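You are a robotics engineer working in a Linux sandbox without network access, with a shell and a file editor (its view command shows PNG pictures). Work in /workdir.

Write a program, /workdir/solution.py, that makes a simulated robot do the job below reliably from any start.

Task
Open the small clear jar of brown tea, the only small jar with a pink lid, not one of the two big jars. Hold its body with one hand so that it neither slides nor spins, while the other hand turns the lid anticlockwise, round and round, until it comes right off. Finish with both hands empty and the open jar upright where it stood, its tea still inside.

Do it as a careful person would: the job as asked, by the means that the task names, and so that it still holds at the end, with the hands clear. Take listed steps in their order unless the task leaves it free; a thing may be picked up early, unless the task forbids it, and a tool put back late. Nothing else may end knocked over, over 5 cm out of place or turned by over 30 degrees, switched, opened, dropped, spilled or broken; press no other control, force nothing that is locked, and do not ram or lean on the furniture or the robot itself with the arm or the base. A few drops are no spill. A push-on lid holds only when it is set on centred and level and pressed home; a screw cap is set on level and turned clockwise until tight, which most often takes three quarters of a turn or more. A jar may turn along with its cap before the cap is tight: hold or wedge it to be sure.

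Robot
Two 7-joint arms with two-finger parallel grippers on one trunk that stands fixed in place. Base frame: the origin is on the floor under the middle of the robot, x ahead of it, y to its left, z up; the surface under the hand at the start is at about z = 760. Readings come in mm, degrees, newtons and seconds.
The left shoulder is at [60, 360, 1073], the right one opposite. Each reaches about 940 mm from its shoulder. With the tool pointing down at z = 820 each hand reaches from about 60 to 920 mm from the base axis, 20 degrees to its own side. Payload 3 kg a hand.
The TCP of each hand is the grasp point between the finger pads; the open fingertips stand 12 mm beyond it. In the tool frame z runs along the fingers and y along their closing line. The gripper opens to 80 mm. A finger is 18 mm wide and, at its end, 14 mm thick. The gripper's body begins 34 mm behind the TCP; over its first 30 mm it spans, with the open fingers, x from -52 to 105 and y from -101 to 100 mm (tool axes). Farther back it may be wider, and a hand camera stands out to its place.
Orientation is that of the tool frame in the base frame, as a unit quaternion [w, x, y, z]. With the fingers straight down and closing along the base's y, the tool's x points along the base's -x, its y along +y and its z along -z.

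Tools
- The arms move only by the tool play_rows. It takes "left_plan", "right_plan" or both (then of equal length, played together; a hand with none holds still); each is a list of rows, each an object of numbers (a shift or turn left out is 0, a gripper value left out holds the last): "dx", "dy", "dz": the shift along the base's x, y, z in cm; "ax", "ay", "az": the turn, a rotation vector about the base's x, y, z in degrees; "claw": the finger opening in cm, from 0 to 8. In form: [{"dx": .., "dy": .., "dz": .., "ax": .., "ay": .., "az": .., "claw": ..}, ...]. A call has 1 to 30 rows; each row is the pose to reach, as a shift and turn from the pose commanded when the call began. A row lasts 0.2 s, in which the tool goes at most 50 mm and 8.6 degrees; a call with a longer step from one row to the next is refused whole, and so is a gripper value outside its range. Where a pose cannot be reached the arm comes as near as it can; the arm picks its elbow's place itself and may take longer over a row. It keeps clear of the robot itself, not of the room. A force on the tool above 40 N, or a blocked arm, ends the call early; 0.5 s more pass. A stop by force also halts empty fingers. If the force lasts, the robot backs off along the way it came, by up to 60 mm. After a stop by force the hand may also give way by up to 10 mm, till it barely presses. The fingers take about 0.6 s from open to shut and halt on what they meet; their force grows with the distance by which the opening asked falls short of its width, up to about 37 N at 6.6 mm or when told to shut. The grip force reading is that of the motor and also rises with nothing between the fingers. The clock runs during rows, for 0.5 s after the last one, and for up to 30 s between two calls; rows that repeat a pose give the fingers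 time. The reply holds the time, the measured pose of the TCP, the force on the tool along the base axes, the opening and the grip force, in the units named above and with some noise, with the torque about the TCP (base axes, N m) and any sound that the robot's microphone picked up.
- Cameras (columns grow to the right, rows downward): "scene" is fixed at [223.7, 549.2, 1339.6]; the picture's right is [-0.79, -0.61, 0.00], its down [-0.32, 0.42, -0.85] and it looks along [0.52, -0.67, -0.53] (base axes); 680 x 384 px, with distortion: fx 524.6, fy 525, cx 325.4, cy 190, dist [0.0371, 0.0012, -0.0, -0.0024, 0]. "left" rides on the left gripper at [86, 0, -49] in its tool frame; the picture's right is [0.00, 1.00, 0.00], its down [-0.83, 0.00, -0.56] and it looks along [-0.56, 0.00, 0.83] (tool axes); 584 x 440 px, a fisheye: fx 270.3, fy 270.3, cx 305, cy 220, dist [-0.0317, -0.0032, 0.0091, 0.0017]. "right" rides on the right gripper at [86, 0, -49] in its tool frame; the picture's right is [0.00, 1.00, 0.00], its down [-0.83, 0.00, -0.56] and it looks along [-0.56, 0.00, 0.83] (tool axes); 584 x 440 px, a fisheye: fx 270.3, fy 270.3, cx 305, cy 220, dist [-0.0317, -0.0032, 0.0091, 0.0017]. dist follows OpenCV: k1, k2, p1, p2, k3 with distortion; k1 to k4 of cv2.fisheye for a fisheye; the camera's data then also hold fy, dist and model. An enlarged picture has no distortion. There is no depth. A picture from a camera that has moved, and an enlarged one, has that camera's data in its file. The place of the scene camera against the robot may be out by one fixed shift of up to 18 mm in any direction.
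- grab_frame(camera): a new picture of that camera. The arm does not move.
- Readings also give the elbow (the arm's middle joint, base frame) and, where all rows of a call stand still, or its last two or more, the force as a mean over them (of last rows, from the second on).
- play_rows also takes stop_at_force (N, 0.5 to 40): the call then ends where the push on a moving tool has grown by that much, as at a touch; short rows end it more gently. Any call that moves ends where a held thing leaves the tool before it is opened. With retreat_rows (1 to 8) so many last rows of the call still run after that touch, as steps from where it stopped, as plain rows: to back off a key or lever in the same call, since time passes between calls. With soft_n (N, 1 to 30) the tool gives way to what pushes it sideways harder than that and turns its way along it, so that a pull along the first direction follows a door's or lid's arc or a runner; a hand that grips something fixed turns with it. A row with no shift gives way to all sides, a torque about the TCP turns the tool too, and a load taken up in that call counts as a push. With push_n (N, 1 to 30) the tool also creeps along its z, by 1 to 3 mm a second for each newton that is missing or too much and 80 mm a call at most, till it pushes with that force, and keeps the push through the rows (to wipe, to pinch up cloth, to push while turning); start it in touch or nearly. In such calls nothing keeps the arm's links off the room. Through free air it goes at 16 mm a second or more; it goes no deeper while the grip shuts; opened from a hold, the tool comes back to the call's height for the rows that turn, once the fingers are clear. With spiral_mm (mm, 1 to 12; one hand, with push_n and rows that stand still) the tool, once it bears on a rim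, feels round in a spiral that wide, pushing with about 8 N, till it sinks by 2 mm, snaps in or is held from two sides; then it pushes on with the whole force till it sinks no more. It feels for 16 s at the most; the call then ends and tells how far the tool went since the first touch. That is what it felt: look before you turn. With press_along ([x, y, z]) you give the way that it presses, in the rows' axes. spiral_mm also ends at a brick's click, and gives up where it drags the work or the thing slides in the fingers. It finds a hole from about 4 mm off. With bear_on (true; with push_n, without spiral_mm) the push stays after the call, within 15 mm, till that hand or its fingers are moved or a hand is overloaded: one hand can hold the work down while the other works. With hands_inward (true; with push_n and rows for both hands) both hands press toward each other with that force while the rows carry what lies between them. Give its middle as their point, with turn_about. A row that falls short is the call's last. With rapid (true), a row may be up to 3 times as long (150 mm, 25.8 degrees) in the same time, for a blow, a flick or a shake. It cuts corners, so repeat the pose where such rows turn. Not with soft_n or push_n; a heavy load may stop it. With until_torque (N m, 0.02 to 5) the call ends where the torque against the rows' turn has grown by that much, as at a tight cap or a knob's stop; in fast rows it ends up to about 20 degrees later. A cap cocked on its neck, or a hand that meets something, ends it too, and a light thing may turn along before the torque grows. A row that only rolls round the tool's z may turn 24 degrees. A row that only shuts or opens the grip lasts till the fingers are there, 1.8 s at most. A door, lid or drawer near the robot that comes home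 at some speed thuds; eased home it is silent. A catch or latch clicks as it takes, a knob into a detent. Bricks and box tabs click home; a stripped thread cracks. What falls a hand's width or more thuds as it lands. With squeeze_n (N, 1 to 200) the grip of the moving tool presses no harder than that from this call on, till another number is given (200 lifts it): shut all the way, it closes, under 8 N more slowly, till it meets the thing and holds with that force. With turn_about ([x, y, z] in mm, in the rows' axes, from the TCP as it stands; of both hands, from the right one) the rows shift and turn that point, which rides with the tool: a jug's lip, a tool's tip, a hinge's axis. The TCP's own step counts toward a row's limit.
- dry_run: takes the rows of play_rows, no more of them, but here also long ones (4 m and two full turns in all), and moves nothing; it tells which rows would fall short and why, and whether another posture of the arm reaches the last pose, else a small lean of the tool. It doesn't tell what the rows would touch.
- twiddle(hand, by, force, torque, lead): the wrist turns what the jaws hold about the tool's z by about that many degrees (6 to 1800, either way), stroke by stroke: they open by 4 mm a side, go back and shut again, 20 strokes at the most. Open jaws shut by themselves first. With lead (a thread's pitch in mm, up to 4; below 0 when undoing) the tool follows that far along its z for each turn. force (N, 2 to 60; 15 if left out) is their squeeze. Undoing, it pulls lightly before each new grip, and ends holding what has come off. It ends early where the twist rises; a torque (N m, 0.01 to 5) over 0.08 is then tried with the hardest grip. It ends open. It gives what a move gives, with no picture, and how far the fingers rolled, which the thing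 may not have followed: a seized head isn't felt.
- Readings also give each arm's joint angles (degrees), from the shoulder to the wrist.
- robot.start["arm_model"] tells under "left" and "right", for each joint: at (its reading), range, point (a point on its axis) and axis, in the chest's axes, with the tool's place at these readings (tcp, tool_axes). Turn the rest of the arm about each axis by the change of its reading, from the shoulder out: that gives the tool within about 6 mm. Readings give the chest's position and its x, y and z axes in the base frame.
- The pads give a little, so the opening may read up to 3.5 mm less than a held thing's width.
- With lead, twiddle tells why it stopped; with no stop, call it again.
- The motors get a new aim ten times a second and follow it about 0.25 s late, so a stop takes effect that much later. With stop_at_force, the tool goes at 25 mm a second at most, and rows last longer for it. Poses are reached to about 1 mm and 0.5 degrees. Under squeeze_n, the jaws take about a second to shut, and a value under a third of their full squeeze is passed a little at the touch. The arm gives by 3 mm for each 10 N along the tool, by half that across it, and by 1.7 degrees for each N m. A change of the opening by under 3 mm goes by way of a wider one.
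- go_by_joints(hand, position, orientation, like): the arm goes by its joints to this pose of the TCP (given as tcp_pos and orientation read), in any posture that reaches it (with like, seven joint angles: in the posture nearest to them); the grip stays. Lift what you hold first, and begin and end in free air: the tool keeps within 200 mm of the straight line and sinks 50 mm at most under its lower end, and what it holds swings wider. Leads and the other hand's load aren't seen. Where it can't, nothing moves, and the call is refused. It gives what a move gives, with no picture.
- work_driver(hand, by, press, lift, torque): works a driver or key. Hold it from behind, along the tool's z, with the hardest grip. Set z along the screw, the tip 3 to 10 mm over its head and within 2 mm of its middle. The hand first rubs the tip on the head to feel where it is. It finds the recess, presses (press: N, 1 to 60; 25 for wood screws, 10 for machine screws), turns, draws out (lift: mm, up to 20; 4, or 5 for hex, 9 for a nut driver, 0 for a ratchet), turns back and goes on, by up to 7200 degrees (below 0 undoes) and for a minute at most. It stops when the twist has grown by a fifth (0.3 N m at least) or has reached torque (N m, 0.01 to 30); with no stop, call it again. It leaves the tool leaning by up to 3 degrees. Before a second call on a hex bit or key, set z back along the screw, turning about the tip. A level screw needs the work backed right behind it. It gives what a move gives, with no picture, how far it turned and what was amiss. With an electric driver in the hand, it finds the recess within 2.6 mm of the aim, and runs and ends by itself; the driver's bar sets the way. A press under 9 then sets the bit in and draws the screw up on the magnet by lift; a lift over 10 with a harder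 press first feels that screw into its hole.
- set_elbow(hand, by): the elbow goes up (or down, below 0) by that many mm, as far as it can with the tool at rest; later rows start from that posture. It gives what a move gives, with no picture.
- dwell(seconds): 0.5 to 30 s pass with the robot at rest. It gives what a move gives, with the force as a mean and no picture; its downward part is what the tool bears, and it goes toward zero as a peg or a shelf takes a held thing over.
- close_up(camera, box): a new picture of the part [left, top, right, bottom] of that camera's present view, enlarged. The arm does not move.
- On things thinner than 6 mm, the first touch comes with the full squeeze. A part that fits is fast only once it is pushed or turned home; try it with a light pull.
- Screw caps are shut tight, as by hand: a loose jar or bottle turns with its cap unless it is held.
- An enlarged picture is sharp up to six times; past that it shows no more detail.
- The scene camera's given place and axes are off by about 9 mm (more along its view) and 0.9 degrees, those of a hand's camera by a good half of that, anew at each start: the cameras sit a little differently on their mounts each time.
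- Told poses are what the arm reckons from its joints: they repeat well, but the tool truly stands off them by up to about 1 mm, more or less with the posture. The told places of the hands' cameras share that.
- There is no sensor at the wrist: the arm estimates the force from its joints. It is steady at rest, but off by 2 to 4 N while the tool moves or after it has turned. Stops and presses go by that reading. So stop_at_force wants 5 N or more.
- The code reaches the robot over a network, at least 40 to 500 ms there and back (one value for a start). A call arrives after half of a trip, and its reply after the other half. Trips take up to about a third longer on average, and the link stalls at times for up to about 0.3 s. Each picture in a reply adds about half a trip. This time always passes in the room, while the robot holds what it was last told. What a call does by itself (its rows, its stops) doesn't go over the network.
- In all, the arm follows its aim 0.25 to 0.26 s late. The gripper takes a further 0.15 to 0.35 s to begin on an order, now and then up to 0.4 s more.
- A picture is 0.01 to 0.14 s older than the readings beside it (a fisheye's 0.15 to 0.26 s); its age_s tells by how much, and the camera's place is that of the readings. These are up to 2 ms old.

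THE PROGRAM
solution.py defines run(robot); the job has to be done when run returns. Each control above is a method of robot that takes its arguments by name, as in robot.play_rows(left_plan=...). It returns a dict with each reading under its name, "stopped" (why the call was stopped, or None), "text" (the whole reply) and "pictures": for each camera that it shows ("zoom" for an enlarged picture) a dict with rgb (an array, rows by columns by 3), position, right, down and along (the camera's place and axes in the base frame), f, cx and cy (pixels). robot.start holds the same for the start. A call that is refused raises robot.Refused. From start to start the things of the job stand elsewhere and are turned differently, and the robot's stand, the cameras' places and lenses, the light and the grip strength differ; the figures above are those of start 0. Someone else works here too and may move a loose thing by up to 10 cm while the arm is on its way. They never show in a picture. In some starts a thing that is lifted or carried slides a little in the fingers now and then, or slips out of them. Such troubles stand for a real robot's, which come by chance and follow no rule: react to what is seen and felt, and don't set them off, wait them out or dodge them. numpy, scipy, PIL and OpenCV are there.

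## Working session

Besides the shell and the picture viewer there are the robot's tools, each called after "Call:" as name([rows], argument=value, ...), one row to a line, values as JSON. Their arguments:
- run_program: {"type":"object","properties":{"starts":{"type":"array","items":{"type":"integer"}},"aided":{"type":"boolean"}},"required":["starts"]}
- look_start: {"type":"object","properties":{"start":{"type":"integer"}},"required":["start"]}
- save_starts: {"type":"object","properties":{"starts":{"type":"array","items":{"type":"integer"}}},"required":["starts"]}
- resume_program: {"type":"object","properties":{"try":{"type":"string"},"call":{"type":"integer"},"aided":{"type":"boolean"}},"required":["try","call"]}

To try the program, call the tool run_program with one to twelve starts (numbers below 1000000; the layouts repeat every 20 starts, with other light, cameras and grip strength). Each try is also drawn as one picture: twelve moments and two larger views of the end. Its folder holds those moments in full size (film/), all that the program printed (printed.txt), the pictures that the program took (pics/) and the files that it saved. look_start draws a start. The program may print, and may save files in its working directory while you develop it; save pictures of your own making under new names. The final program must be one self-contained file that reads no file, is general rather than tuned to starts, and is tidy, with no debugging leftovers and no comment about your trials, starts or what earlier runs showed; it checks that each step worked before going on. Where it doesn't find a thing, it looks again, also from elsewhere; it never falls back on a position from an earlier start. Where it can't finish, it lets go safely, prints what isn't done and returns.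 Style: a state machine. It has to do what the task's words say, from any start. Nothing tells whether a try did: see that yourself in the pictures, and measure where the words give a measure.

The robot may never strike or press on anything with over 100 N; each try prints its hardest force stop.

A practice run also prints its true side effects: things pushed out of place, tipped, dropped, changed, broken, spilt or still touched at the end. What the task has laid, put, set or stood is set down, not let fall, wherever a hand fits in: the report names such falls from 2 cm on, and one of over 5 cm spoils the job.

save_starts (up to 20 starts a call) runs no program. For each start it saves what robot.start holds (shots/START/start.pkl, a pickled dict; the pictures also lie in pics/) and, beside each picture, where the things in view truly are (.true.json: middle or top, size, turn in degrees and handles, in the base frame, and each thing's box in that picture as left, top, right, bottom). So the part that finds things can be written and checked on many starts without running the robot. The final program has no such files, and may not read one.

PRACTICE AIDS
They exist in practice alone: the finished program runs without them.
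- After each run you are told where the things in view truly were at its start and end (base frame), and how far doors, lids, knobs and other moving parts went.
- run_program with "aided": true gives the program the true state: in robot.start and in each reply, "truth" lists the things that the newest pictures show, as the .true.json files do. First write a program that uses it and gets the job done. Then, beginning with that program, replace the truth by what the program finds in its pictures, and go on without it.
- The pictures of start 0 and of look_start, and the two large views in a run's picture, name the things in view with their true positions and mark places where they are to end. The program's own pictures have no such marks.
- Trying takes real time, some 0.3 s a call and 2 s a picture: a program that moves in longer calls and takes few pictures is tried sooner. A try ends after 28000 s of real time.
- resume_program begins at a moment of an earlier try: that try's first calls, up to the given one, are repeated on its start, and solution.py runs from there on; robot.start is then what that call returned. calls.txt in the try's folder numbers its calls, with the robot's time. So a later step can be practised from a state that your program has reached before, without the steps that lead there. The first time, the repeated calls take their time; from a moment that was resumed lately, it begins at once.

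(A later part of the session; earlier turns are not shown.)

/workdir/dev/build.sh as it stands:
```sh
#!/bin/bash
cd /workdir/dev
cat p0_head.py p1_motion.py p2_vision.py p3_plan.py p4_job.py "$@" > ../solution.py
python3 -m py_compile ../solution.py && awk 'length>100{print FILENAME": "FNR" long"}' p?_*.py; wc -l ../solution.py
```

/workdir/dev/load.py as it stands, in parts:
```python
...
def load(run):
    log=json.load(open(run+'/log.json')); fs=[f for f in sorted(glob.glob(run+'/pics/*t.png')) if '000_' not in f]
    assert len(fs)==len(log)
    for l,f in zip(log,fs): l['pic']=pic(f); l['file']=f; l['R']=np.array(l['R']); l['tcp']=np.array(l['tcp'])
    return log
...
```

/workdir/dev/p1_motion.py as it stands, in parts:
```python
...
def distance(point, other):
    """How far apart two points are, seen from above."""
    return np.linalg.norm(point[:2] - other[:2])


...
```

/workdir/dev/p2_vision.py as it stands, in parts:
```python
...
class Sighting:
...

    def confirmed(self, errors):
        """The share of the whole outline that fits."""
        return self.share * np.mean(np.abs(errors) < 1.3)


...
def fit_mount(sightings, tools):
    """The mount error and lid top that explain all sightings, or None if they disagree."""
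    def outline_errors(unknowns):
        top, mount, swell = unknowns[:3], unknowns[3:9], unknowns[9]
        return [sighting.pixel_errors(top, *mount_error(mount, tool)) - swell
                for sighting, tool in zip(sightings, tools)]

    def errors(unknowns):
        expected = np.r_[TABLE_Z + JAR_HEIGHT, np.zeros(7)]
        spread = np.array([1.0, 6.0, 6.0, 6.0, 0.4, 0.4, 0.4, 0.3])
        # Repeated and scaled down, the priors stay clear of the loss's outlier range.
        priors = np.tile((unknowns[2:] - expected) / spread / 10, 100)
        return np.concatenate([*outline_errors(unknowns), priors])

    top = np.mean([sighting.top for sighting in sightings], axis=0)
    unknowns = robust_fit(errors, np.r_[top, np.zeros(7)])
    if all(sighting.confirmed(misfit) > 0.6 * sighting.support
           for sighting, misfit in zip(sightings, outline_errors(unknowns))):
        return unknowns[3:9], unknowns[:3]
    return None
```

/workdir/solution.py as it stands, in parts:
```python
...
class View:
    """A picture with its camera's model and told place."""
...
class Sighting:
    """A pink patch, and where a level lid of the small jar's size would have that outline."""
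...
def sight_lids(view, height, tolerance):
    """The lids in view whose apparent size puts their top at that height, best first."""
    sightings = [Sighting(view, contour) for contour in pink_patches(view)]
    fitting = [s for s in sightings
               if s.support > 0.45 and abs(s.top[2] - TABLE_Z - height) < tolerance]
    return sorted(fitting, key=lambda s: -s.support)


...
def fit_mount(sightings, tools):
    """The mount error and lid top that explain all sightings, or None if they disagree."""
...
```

View /tmp/m.jpg

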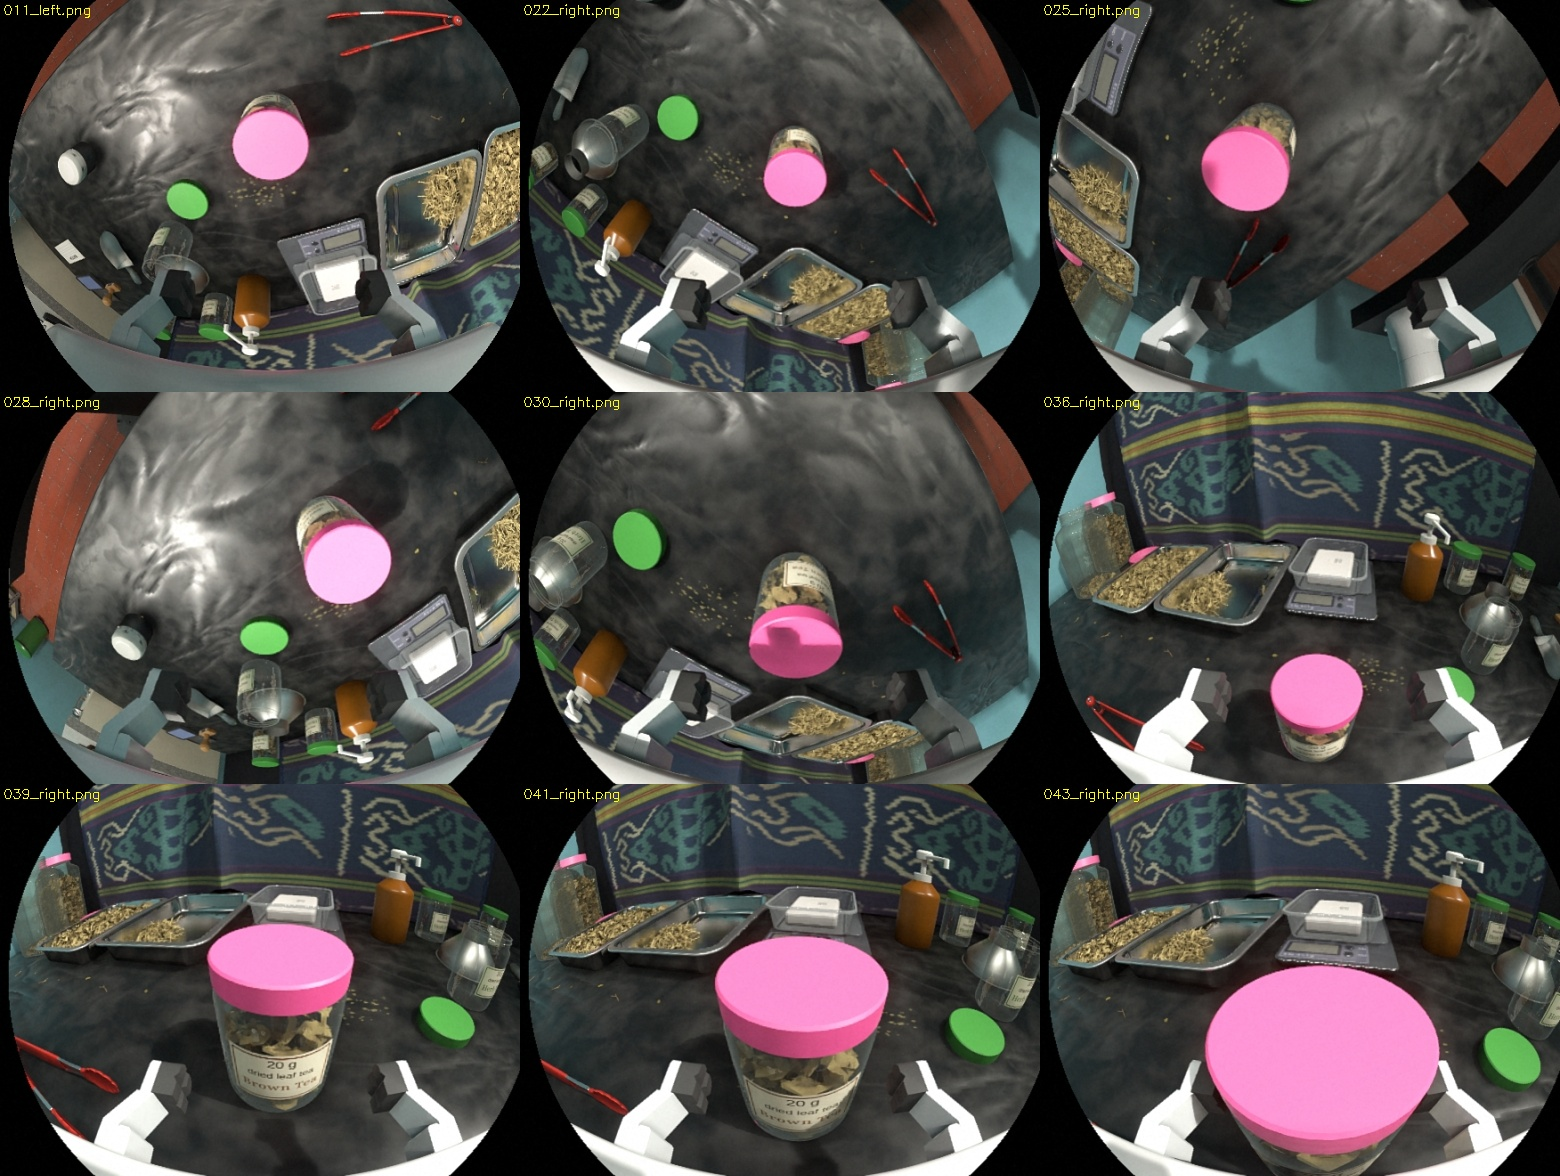

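```bash
cd /workdir/dev && sed -n 25,38p ../runs/039_start688371/calls.txt && cat > e17.py <<'E'

def run(robot):
    r = robot.dwell(seconds=0.5)
    print(r['right_tcp_pos'], r['right_orientation'], r['right_ft_force'], r['right_joint angles'])
    r = robot.grab_frame(camera="right")
    print([(t['centre'], t['yaw'], t['tilt']) for t in r['truth'] if 'filled brown' in t['name'] or 'lid' in t['name']])
E
./build.sh e17.py; cat t9.py | head -60
```

```text
25 48.1 s play_rows
26 51.8 s go_by_joints
27 56.8 s play_rows
28 56.8 s grab_frame
29 62.3 s play_rows
30 62.3 s grab_frame
31 64.2 s play_rows
32 64.2 s grab_frame
33 66.6 s play_rows
34 66.6 s grab_frame
35 67.9 s play_rows
36 68.9 s play_rows
37 70.2 s play_rows
38 71.6 s play_rows
1048 ../solution.py
# true clearances of the plans
exec(open('t6.py').read().split("if __name__")[0])
import sys,re
from multiprocessing import Pool
BASE={'timer':((550,-250),32,62),'green':((710,-90),38,14),'glass':((775,-165),38,105),'funnel':((890,-235),68,76),
      'tongs':((561,305),(19,103),30),'scoop':((795,-350),(88,40),35),'tray':((916,314),(160,114),45),'tray2':((891,544),(160,114),45),'scale':((959,100),(118,83),22),'tub':((983,112),(90,70),62)}
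def shift(n):
    for f in glob.glob('../shots/%d/pics/*.true.json'%(n%20)):
        d=json.load(open(f)); L=d if isinstance(d,list) else d.get('things',d)
        for t in L:
            if t['name']=='kitchen timer': return np.array(t['centre'][:2])-(550,-250)
def true_clear(sh,c,heading,parts):
    best=(999,'')
    for b,f,w,u in parts:
        P=c[:2]+np.mgrid[b:f:25j,-w:w:25j].reshape(2,-1).T@turn(UP,heading)[:2,:2].T
        for n,(m,r,h) in BASE.items():
            q=P-sh-m
            d=(np.linalg.norm(q,axis=1)-r).min() if np.isscalar(r) else np.linalg.norm(np.maximum(np.abs(q)-r,0),axis=1).min()
            best=min(best,(int(np.hypot(max(d,0),3*max(u-h,0))),n))
    return best
def shots_of(run):
    cache=run+'/shots.pkl'; log=load(run)[:10]
    if not os.path.exists(cache):
        fits={}
        for h in SIDE:
            L=[l for l in log if l['hand']==h and l['tag'][:3]=='cal']
            fits[h]=fit_mount([sight_lids(View(l['pic']),107,35)[0] for l in L],[l['R'] for l in L])
        pickle.dump(fits,open(cache,'wb'))
    fits=pickle.load(open(cache,'rb'))
    return [Shot(View(l['pic']).corrected(*mount_error(fits[l['hand']][0],l['R'])),l['tcp'],l['R']) for l in log],fits['left'][1]
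def one(run):
    n=int(run.split('start')[1]); sh=shift(n); shots,top=shots_of(run)
    M=TableMap(shots,top); t0=time.time(); p=choose_plan(arms,M,top,[]); dt=time.time()-t0
    T=[dict(centre=np.array(m)+sh,size=2*np.ones(2)*r) for m,r,h in BASE.values()]
    im=draw(M,top,p,T); cv2.putText(im,str(n),(5,20),0,.7,(255,255,255),2)
    if not p: return '%d NO PLAN'%n,im
    return '%d %s %d lane %s spots %s %.1fs'%(n,p.holder,p.heading,true_clear(sh,top,p.heading,HOLDER_PARTS),[(int(distance(s,top)),int(s[0]-380-sh[0]))+true_clear(sh,s,p.heading,LAYER_PARTS) for s in p.lid_spots],dt),im
if __name__=='__main__':
    runs=sorted(sum((glob.glob('../runs/'+a) for a in sys.argv[1:]),[]),key=lambda r:int(r.split('start')[1])%20)
    with Pool(4) as p: R=p.map(one,runs)
    print('\n'.join(r[0].replace("'","") for r in R)); out=[cv2.resize(r[1],None,fx=.62,fy=.62,interpolation=cv2.INTER_AREA) for r in R]
    while len(out)%5: out.append(out[0]*0)
    cv2.imwrite('/tmp/m.png',np.vstack([np.hstack(out[i:i+5]) for i in range(0,len(out),5)]))
```

Call:
resume_program(try="039_start688371", call=33, aided=true)

```text
start 688371: the program ran to its end; ended at 68 s after 2 calls; force stops 0; side effects: none; picture: runs/042_start688371/film.png
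truly, at the start (base frame, mm): filled brown tea jar middle [634.0, 139.0, 812.0], turned -79.0 degrees; tongs middle [561.0, 355.0, 775.0], turned -90.0 degrees; small screw lid middle [634.0, 139.0, 860.0], turned -79.0 degrees; dial middle [550.0, -200.0, 808.0], turned to 0.0 degrees (shut 0.0, open 355.0); kitchen timer middle [550.0, -200.0, 777.0], turned -90.0 degrees; stalk end middle [702.0, 398.0, 761.0], turned 60.0 degrees; open packing jar middle [775.0, -115.0, 812.0], turned -75.0 degrees; small screw lid middle [710.0, -40.0, 767.0], turned -90.0 degrees; tea scoop middle [795.0, -300.0, 777.0], turned -8.0 degrees; syrup pump middle [953.0, -30.0, 924.0], slid to -0.0 (shut 0.0, open 13.0); wide funnel middle [890.0, -185.0, 798.0], turned -90.0 degrees
truly, at the end (base frame, mm): filled brown tea jar middle [634.0, 139.0, 812.0], turned -79.0 degrees; small screw lid middle [634.0, 139.0, 860.0], turned -79.0 degrees; small screw lid middle [710.0, -40.0, 767.0], turned -90.0 degrees; tongs middle [561.0, 355.0, 775.0], turned -90.0 degrees; scale tare button middle [871.0, 135.0, 777.0], slid to -0.0 (shut 0.0, open 2.0); stalk end middle [702.0, 398.0, 761.0], turned 60.0 degrees; open packing jar middle [775.0, -115.0, 812.0], turned -75.0 degrees; kitchen scale middle [959.0, 150.0, 770.0], turned -90.0 degrees; dial middle [550.0, -200.0, 808.0], turned to 0.0 degrees (shut 0.0, open 355.0); kitchen timer middle [550.0, -200.0, 777.0], turned -90.0 degrees; filter bag pack middle [981.0, 162.0, 797.0]; weighing tub middle [983.0, 162.0, 803.0], turned -92.0 degrees; stalk tray middle [916.0, 364.0, 782.0], turned -90.0 degrees; syrup pump middle [953.0, -30.0, 924.0], slid to -0.0 (shut 0.0, open 13.0); syrup bottle middle [970.0, -30.0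, 826.0], turned -90.0 degrees; wide funnel middle [890.0, -185.0, 798.0], turned -90.0 degrees
truly, parts that move: dial turns from 0 (shut) to 355 (open) degrees: 0 at the start, 0 to 0 on the way, 0 at the end; syrup pump slides from 0 (shut) to 13 (open) mm: -0 at the start, -0 to -0 on the way, -0 at the end; scale tare button slides from 0 (shut) to 2 (open) mm: -0 at the start, -0 to -0 on the way, -0 at the end
[626.0, 137.8, 832.9] [-0.062, 0.692, 0.058, 0.717] [1.8, 0.5, -0.8] [56.5, 53.2, -7.6, 96.6, -132.7, 66.1, -17.2]
[([634.0, 139.0, 812.0], -79.0, 0), ([634.0, 139.0, 860.0], -79.0, 0), ([710.0, -40.0, 767.0], -90.0, 0)]
```

```bash
cd /workdir/dev && ./build.sh && cat > t11.py <<'E'
import glob, json, os, sys
from multiprocessing import Pool
exec(open('../solution.py').read())
np.set_printoptions(precision=2, suppress=True, linewidth=200)
def pic(f):
    d = json.load(open(f[:-4] + '.json')); d = d.get('camera', d) if isinstance(d.get('camera'), dict) else d
    d['rgb'] = cv2.imread(f)[..., ::-1]
    return View(d)
def one(run):
    fs = sorted(f for f in glob.glob(run + '/pics/*.png') if '/000_' not in f)[2:14]
    holder = fs[8].split('_')[-1]
    fs = [f for f in fs if f.endswith(holder)]
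    V = [pic(f) for f in fs]
    S = [sight_lids(v, 107, 35)[0] for v in V]
    T = [v.axes for v in V]
    out = []
    for n in (6, 7, 8):
        rec = []
        orig = Sighting.confirmed
        def spy(self, e):
            r = orig(self, e); rec.append((r / self.support, np.percentile(np.abs(e), 70))); return 1
        Sighting.confirmed = spy
        fit_mount(S[:n], T[:n])
        Sighting.confirmed = orig
        rec = np.array(rec); k = rec[:, 0].argmin()
        out.append('%.2f@%d(%.1fpx)' % (rec[k, 0], k, rec[k, 1]))
    return run.split('start')[1] + ' ' + ' '.join(out) + ' sup ' + str(np.array([s.support for s in S]))
if __name__ == '__main__':
    runs = sorted(sum((glob.glob('../runs/' + a) for a in sys.argv[1:]), []))
    with Pool(4) as p: print('\n'.join(p.map(one, runs)))
E
python3 t11.py '034_*' '037_*' '039_*'
```

```text
1042 ../solution.py
1507 0.99@0(0.4px) 0.99@0(0.6px) 0.99@0(0.7px) sup [0.9  0.93 0.96 0.97 0.97 0.97 0.99 0.99]
264704 0.99@1(0.4px) 0.99@1(0.4px) 0.99@1(0.4px) sup [0.84 0.97 0.96 0.97 0.98 0.99 1.   0.99]
3420 1.00@1(0.2px) 1.00@1(0.2px) 0.99@6(0.5px) sup [0.93 1.   0.98 0.98 0.91 0.99 0.98 0.97]
45649 0.99@4(0.4px) 0.99@4(0.5px) 0.99@4(0.5px) sup [0.93 1.   0.96 0.98 0.86 1.   0.99 1.  ]
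520342 0.99@5(0.2px) 0.99@0(0.3px) 0.99@5(0.2px) sup [0.9  1.   0.92 0.96 0.96 0.98 0.99 0.99]
640966 0.81@0(1.4px) 0.81@0(1.3px) 0.81@0(1.3px) sup [0.87 0.92 0.87 0.92 0.93 0.99 0.98 0.98]
71861 0.81@0(1.1px) 0.81@0(1.2px) 0.81@0(1.1px) sup [0.87 0.96 0.92 0.91 0.82 0.91 0.98 0.99]
733228 0.96@0(0.3px) 0.96@0(0.5px) 0.96@0(0.6px) sup [0.89 0.97 0.96 0.98 0.96 1.   0.99 0.99]
88125 0.76@0(1.4px) 0.75@0(1.4px) 0.76@0(1.4px) sup [0.92 0.93 0.88 0.9  0.94 1.   1.   0.99]
9083 0.82@0(1.2px) 0.82@0(1.2px) 0.81@0(1.2px) sup [0.87 0.92 0.84 0.99 0.93 0.99 0.99 1.  ]
140254 0.81@0(0.6px) 0.81@0(0.7px) 0.79@0(0.6px) sup [0.96 0.96 0.79 1.   0.98 0.99 0.99 0.98]
231897 0.99@2(0.5px) 0.99@2(0.6px) 0.98@2(0.6px) sup [0.89 0.96 0.9  0.98 0.98 0.92 1.   1.  ]
27191 0.99@2(0.3px) 0.99@2(0.3px) 0.98@4(0.2px) sup [0.96 1.   0.94 0.97 0.97 1.   0.99 1.  ]
356773 0.99@0(0.2px) 0.99@0(0.3px) 0.99@0(0.3px) sup [0.89 0.97 0.93 0.98 0.98 0.97 0.99 0.99]
49616 0.81@0(1.0px) 0.81@0(1.1px) 0.81@0(1.2px) sup [0.87 0.97 0.89 0.97 0.98 1.   1.   1.  ]
573079 0.99@4(0.2px) 0.99@4(0.2px) 0.99@4(0.3px) sup [0.86 0.94 0.8  0.98 0.97 0.97 1.   0.99]
618030 0.99@2(0.2px) 0.99@2(0.2px) 0.99@2(0.2px) sup [0.92 0.99 0.97 0.93 0.97 0.97 0.99 0.96]
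782935 0.99@1(0.3px) 0.99@2(0.3px) 0.99@2(0.3px) sup [0.89 1.   0.94 0.92 0.93 0.99 0.98 1.  ]
865358 0.97@0(0.6px) 0.97@0(0.6px) 0.97@0(0.6px) sup [0.74 0.98 0.91 0.98 0.94 0.99 0.98 0.99]
904412 0.99@1(0.2px) 0.99@1(0.2px) 0.99@1(0.2px) sup [0.98 0.97 0.97 0.91 0.98 1.   0.97 0.96]
158884 0.99@2(0.4px) 0.99@2(0.4px) 0.99@2(0.4px) sup [0.88 0.94 0.74 0.98 0.97 0.96 1.   1.  ]
214750 0.99@0(0.2px) 1.00@0(0.2px) 0.99@0(0.3px) sup [0.96 1.   0.94 0.97 0.97 0.98 1.   1.  ]
297105 0.76@0(0.9px) 0.76@0(0.9px) 0.76@0(1.0px) sup [0.97 0.92 0.9  0.92 0.98 1.   1.   0.99]
385722 0.96@2(0.5px) 0.96@2(0.5px) 0.96@6(0.9px) sup [0.91 1.   0.88 0.98 0.97 0.98 1.   0.99]
462287 0.99@1(0.2px) 0.99@1(0.2px) 0.99@0(0.3px) sup [0.91 0.96 0.87 0.97 0.97 1.   0.97 0.99]
53908 0.99@2(0.2px) 0.99@2(0.3px) 0.99@0(0.5px) sup [0.9  0.97 0.94 0.97 0.98 0.96 1.   0.98]
66201 0.87@0(1.6px) 0.87@0(1.5px) 0.87@0(1.6px) sup [0.79 0.98 0.87 0.98 0.99 1.   0.99 0.99]
688371 0.95@0(0.8px) 0.98@0(0.7px) 0.39@7(2.3px) sup [0.96 0.99 0.94 0.98 0.93 0.97 1.   0.94]
704463 0.08@0(10.9px) 0.04@4(16.9px) 0.00@2(41.6px) sup [0.82 0.96 0.92 0.97 0.93 0.99 1.   0.99]
831646 0.87@0(0.8px) 0.87@0(0.8px) 0.87@0(0.8px) sup [0.83 0.9  0.88 0.98 0.99 1.   1.   0.99]
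912340 1.00@0(0.4px) 1.00@0(0.3px) 1.00@0(0.3px) sup [0.96 1.   0.97 0.99 0.96 0.98 0.98 1.  ]
979129 0.99@0(0.3px) 0.99@3(0.3px) 0.98@7(0.7px) sup [0.92 0.99 0.97 0.99 0.88 0.99 1.   1.  ]
```

```bash
cd /workdir/dev && python3 - <<'E'
s=open('p2_vision.py').read()
old='''    def confirmed(self, errors):
        """The share of the whole outline that fits."""
        return self.share * np.mean(np.abs(errors) < 1.3)
'''
new='''    def confirmed(self, errors, slack=0.0):
        """The share of the whole outline that fits, to about a pixel plus the slack in mm."""
        allowed = 1.3 + slack * self.focal / np.linalg.norm(self.top - self.origin)
        return self.share * np.mean(np.abs(errors) < allowed)
'''
assert old in s
s=s.replace(old,new)
old='sighting.confirmed(misfit) > 0.6'
assert old in s
s=s.replace(old,'sighting.confirmed(misfit, slack=0.6) > 0.6')
open('p2_vision.py','w').write(s)
s=open('t11.py').read()
s=s.replace("def spy(self, e):","def spy(self, e, slack=0):").replace("orig(self, e)","orig(self, e, slack)")
s=s.replace("    S = [sight_lids(v, 107, 35)[0] for v in V]\n","    A = [sight_lids(v, 107, 35) for v in V]; ref = A[-1][0].top\n    S = [min(a, key=lambda s: (distance(s.top, ref) > 40, -s.support)) for a in A]\n    if '704463' in run: print([[(s.top.round(), round(s.support,2)) for s in a] for a in A])\n")
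s=s.replace(" + ' sup ' + str(np.array([s.support for s in S]))","")
open('t11.py','w').write(s)
E
./build.sh; python3 t11.py '034_*' '037_*' '039_*' | sed 's/np.float64//g; s/array//g'
```

```text
1043 ../solution.py
[[(([552., -44., 864.]), (0.82))], [(([553., -42., 869.]), (0.96))], [(([  27., -664.,  842.]), (0.92)), (([550., -38., 868.]), (0.73))], [(([549., -42., 868.]), (0.97))], [(([551., -38., 868.]), (0.93))], [(([551., -37., 869.]), (0.99))], [(([551., -37., 868.]), (1.0))], [(([551., -37., 868.]), (0.99))]]
1507 1.01@4(0.3px) 1.00@6(0.3px) 1.00@6(0.2px)
264704 1.00@1(0.4px) 1.00@1(0.4px) 1.00@1(0.4px)
3420 1.00@1(0.2px) 1.00@1(0.2px) 1.00@1(0.2px)
45649 1.00@0(0.4px) 1.00@0(0.4px) 1.00@0(0.5px)
520342 1.00@0(0.2px) 1.00@0(0.3px) 1.00@0(0.3px)
640966 0.85@0(1.4px) 0.85@0(1.3px) 0.85@0(1.3px)
71861 0.85@0(1.1px) 0.83@0(1.2px) 0.83@0(1.1px)
733228 1.00@5(0.4px) 1.00@5(0.4px) 1.00@5(0.4px)
88125 0.80@0(1.4px) 0.80@0(1.4px) 0.80@0(1.4px)
9083 0.85@0(1.2px) 0.85@0(1.2px) 0.85@0(1.2px)
140254 0.91@0(0.6px) 0.92@0(0.7px) 0.90@0(0.6px)
231897 1.01@4(0.2px) 1.00@6(0.3px) 1.00@6(0.2px)
27191 1.00@1(0.2px) 1.00@1(0.2px) 1.00@1(0.2px)
356773 1.00@1(0.4px) 1.00@1(0.5px) 1.00@0(0.3px)
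49616 0.87@0(1.0px) 0.86@0(1.1px) 0.85@0(1.2px)
573079 1.01@4(0.2px) 1.00@6(0.2px) 1.00@6(0.3px)
618030 1.00@0(0.5px) 1.00@0(0.5px) 1.00@0(0.5px)
782935 1.00@1(0.3px) 1.00@1(0.3px) 1.00@1(0.3px)
865358 1.01@5(0.2px) 1.01@5(0.2px) 1.01@5(0.2px)
904412 1.00@5(0.2px) 1.00@5(0.5px) 1.00@5(0.6px)
158884 1.02@3(0.3px) 1.00@6(0.2px) 1.00@6(0.3px)
214750 1.00@1(0.2px) 1.00@1(0.2px) 1.00@1(0.2px)
297105 0.82@0(0.9px) 0.79@0(0.9px) 0.79@0(1.0px)
385722 1.00@1(0.5px) 1.00@1(0.5px) 1.00@1(0.5px)
462287 1.00@5(0.2px) 1.00@5(0.3px) 1.00@5(0.3px)
53908 1.01@4(0.2px) 1.00@6(0.2px) 1.00@6(0.2px)
66201 0.92@0(1.6px) 0.90@0(1.5px) 0.90@0(1.6px)
688371 1.00@0(0.8px) 1.00@0(0.7px) 1.00@0(0.9px)
704463 0.95@0(0.4px) 0.95@0(0.4px) 0.95@0(0.5px)
831646 0.93@0(0.8px) 0.95@0(0.8px) 0.95@0(0.8px)
912340 1.00@0(0.4px) 1.00@0(0.3px) 1.00@0(0.3px)
979129 1.00@3(0.2px) 1.00@3(0.3px) 1.00@3(0.4px)
```

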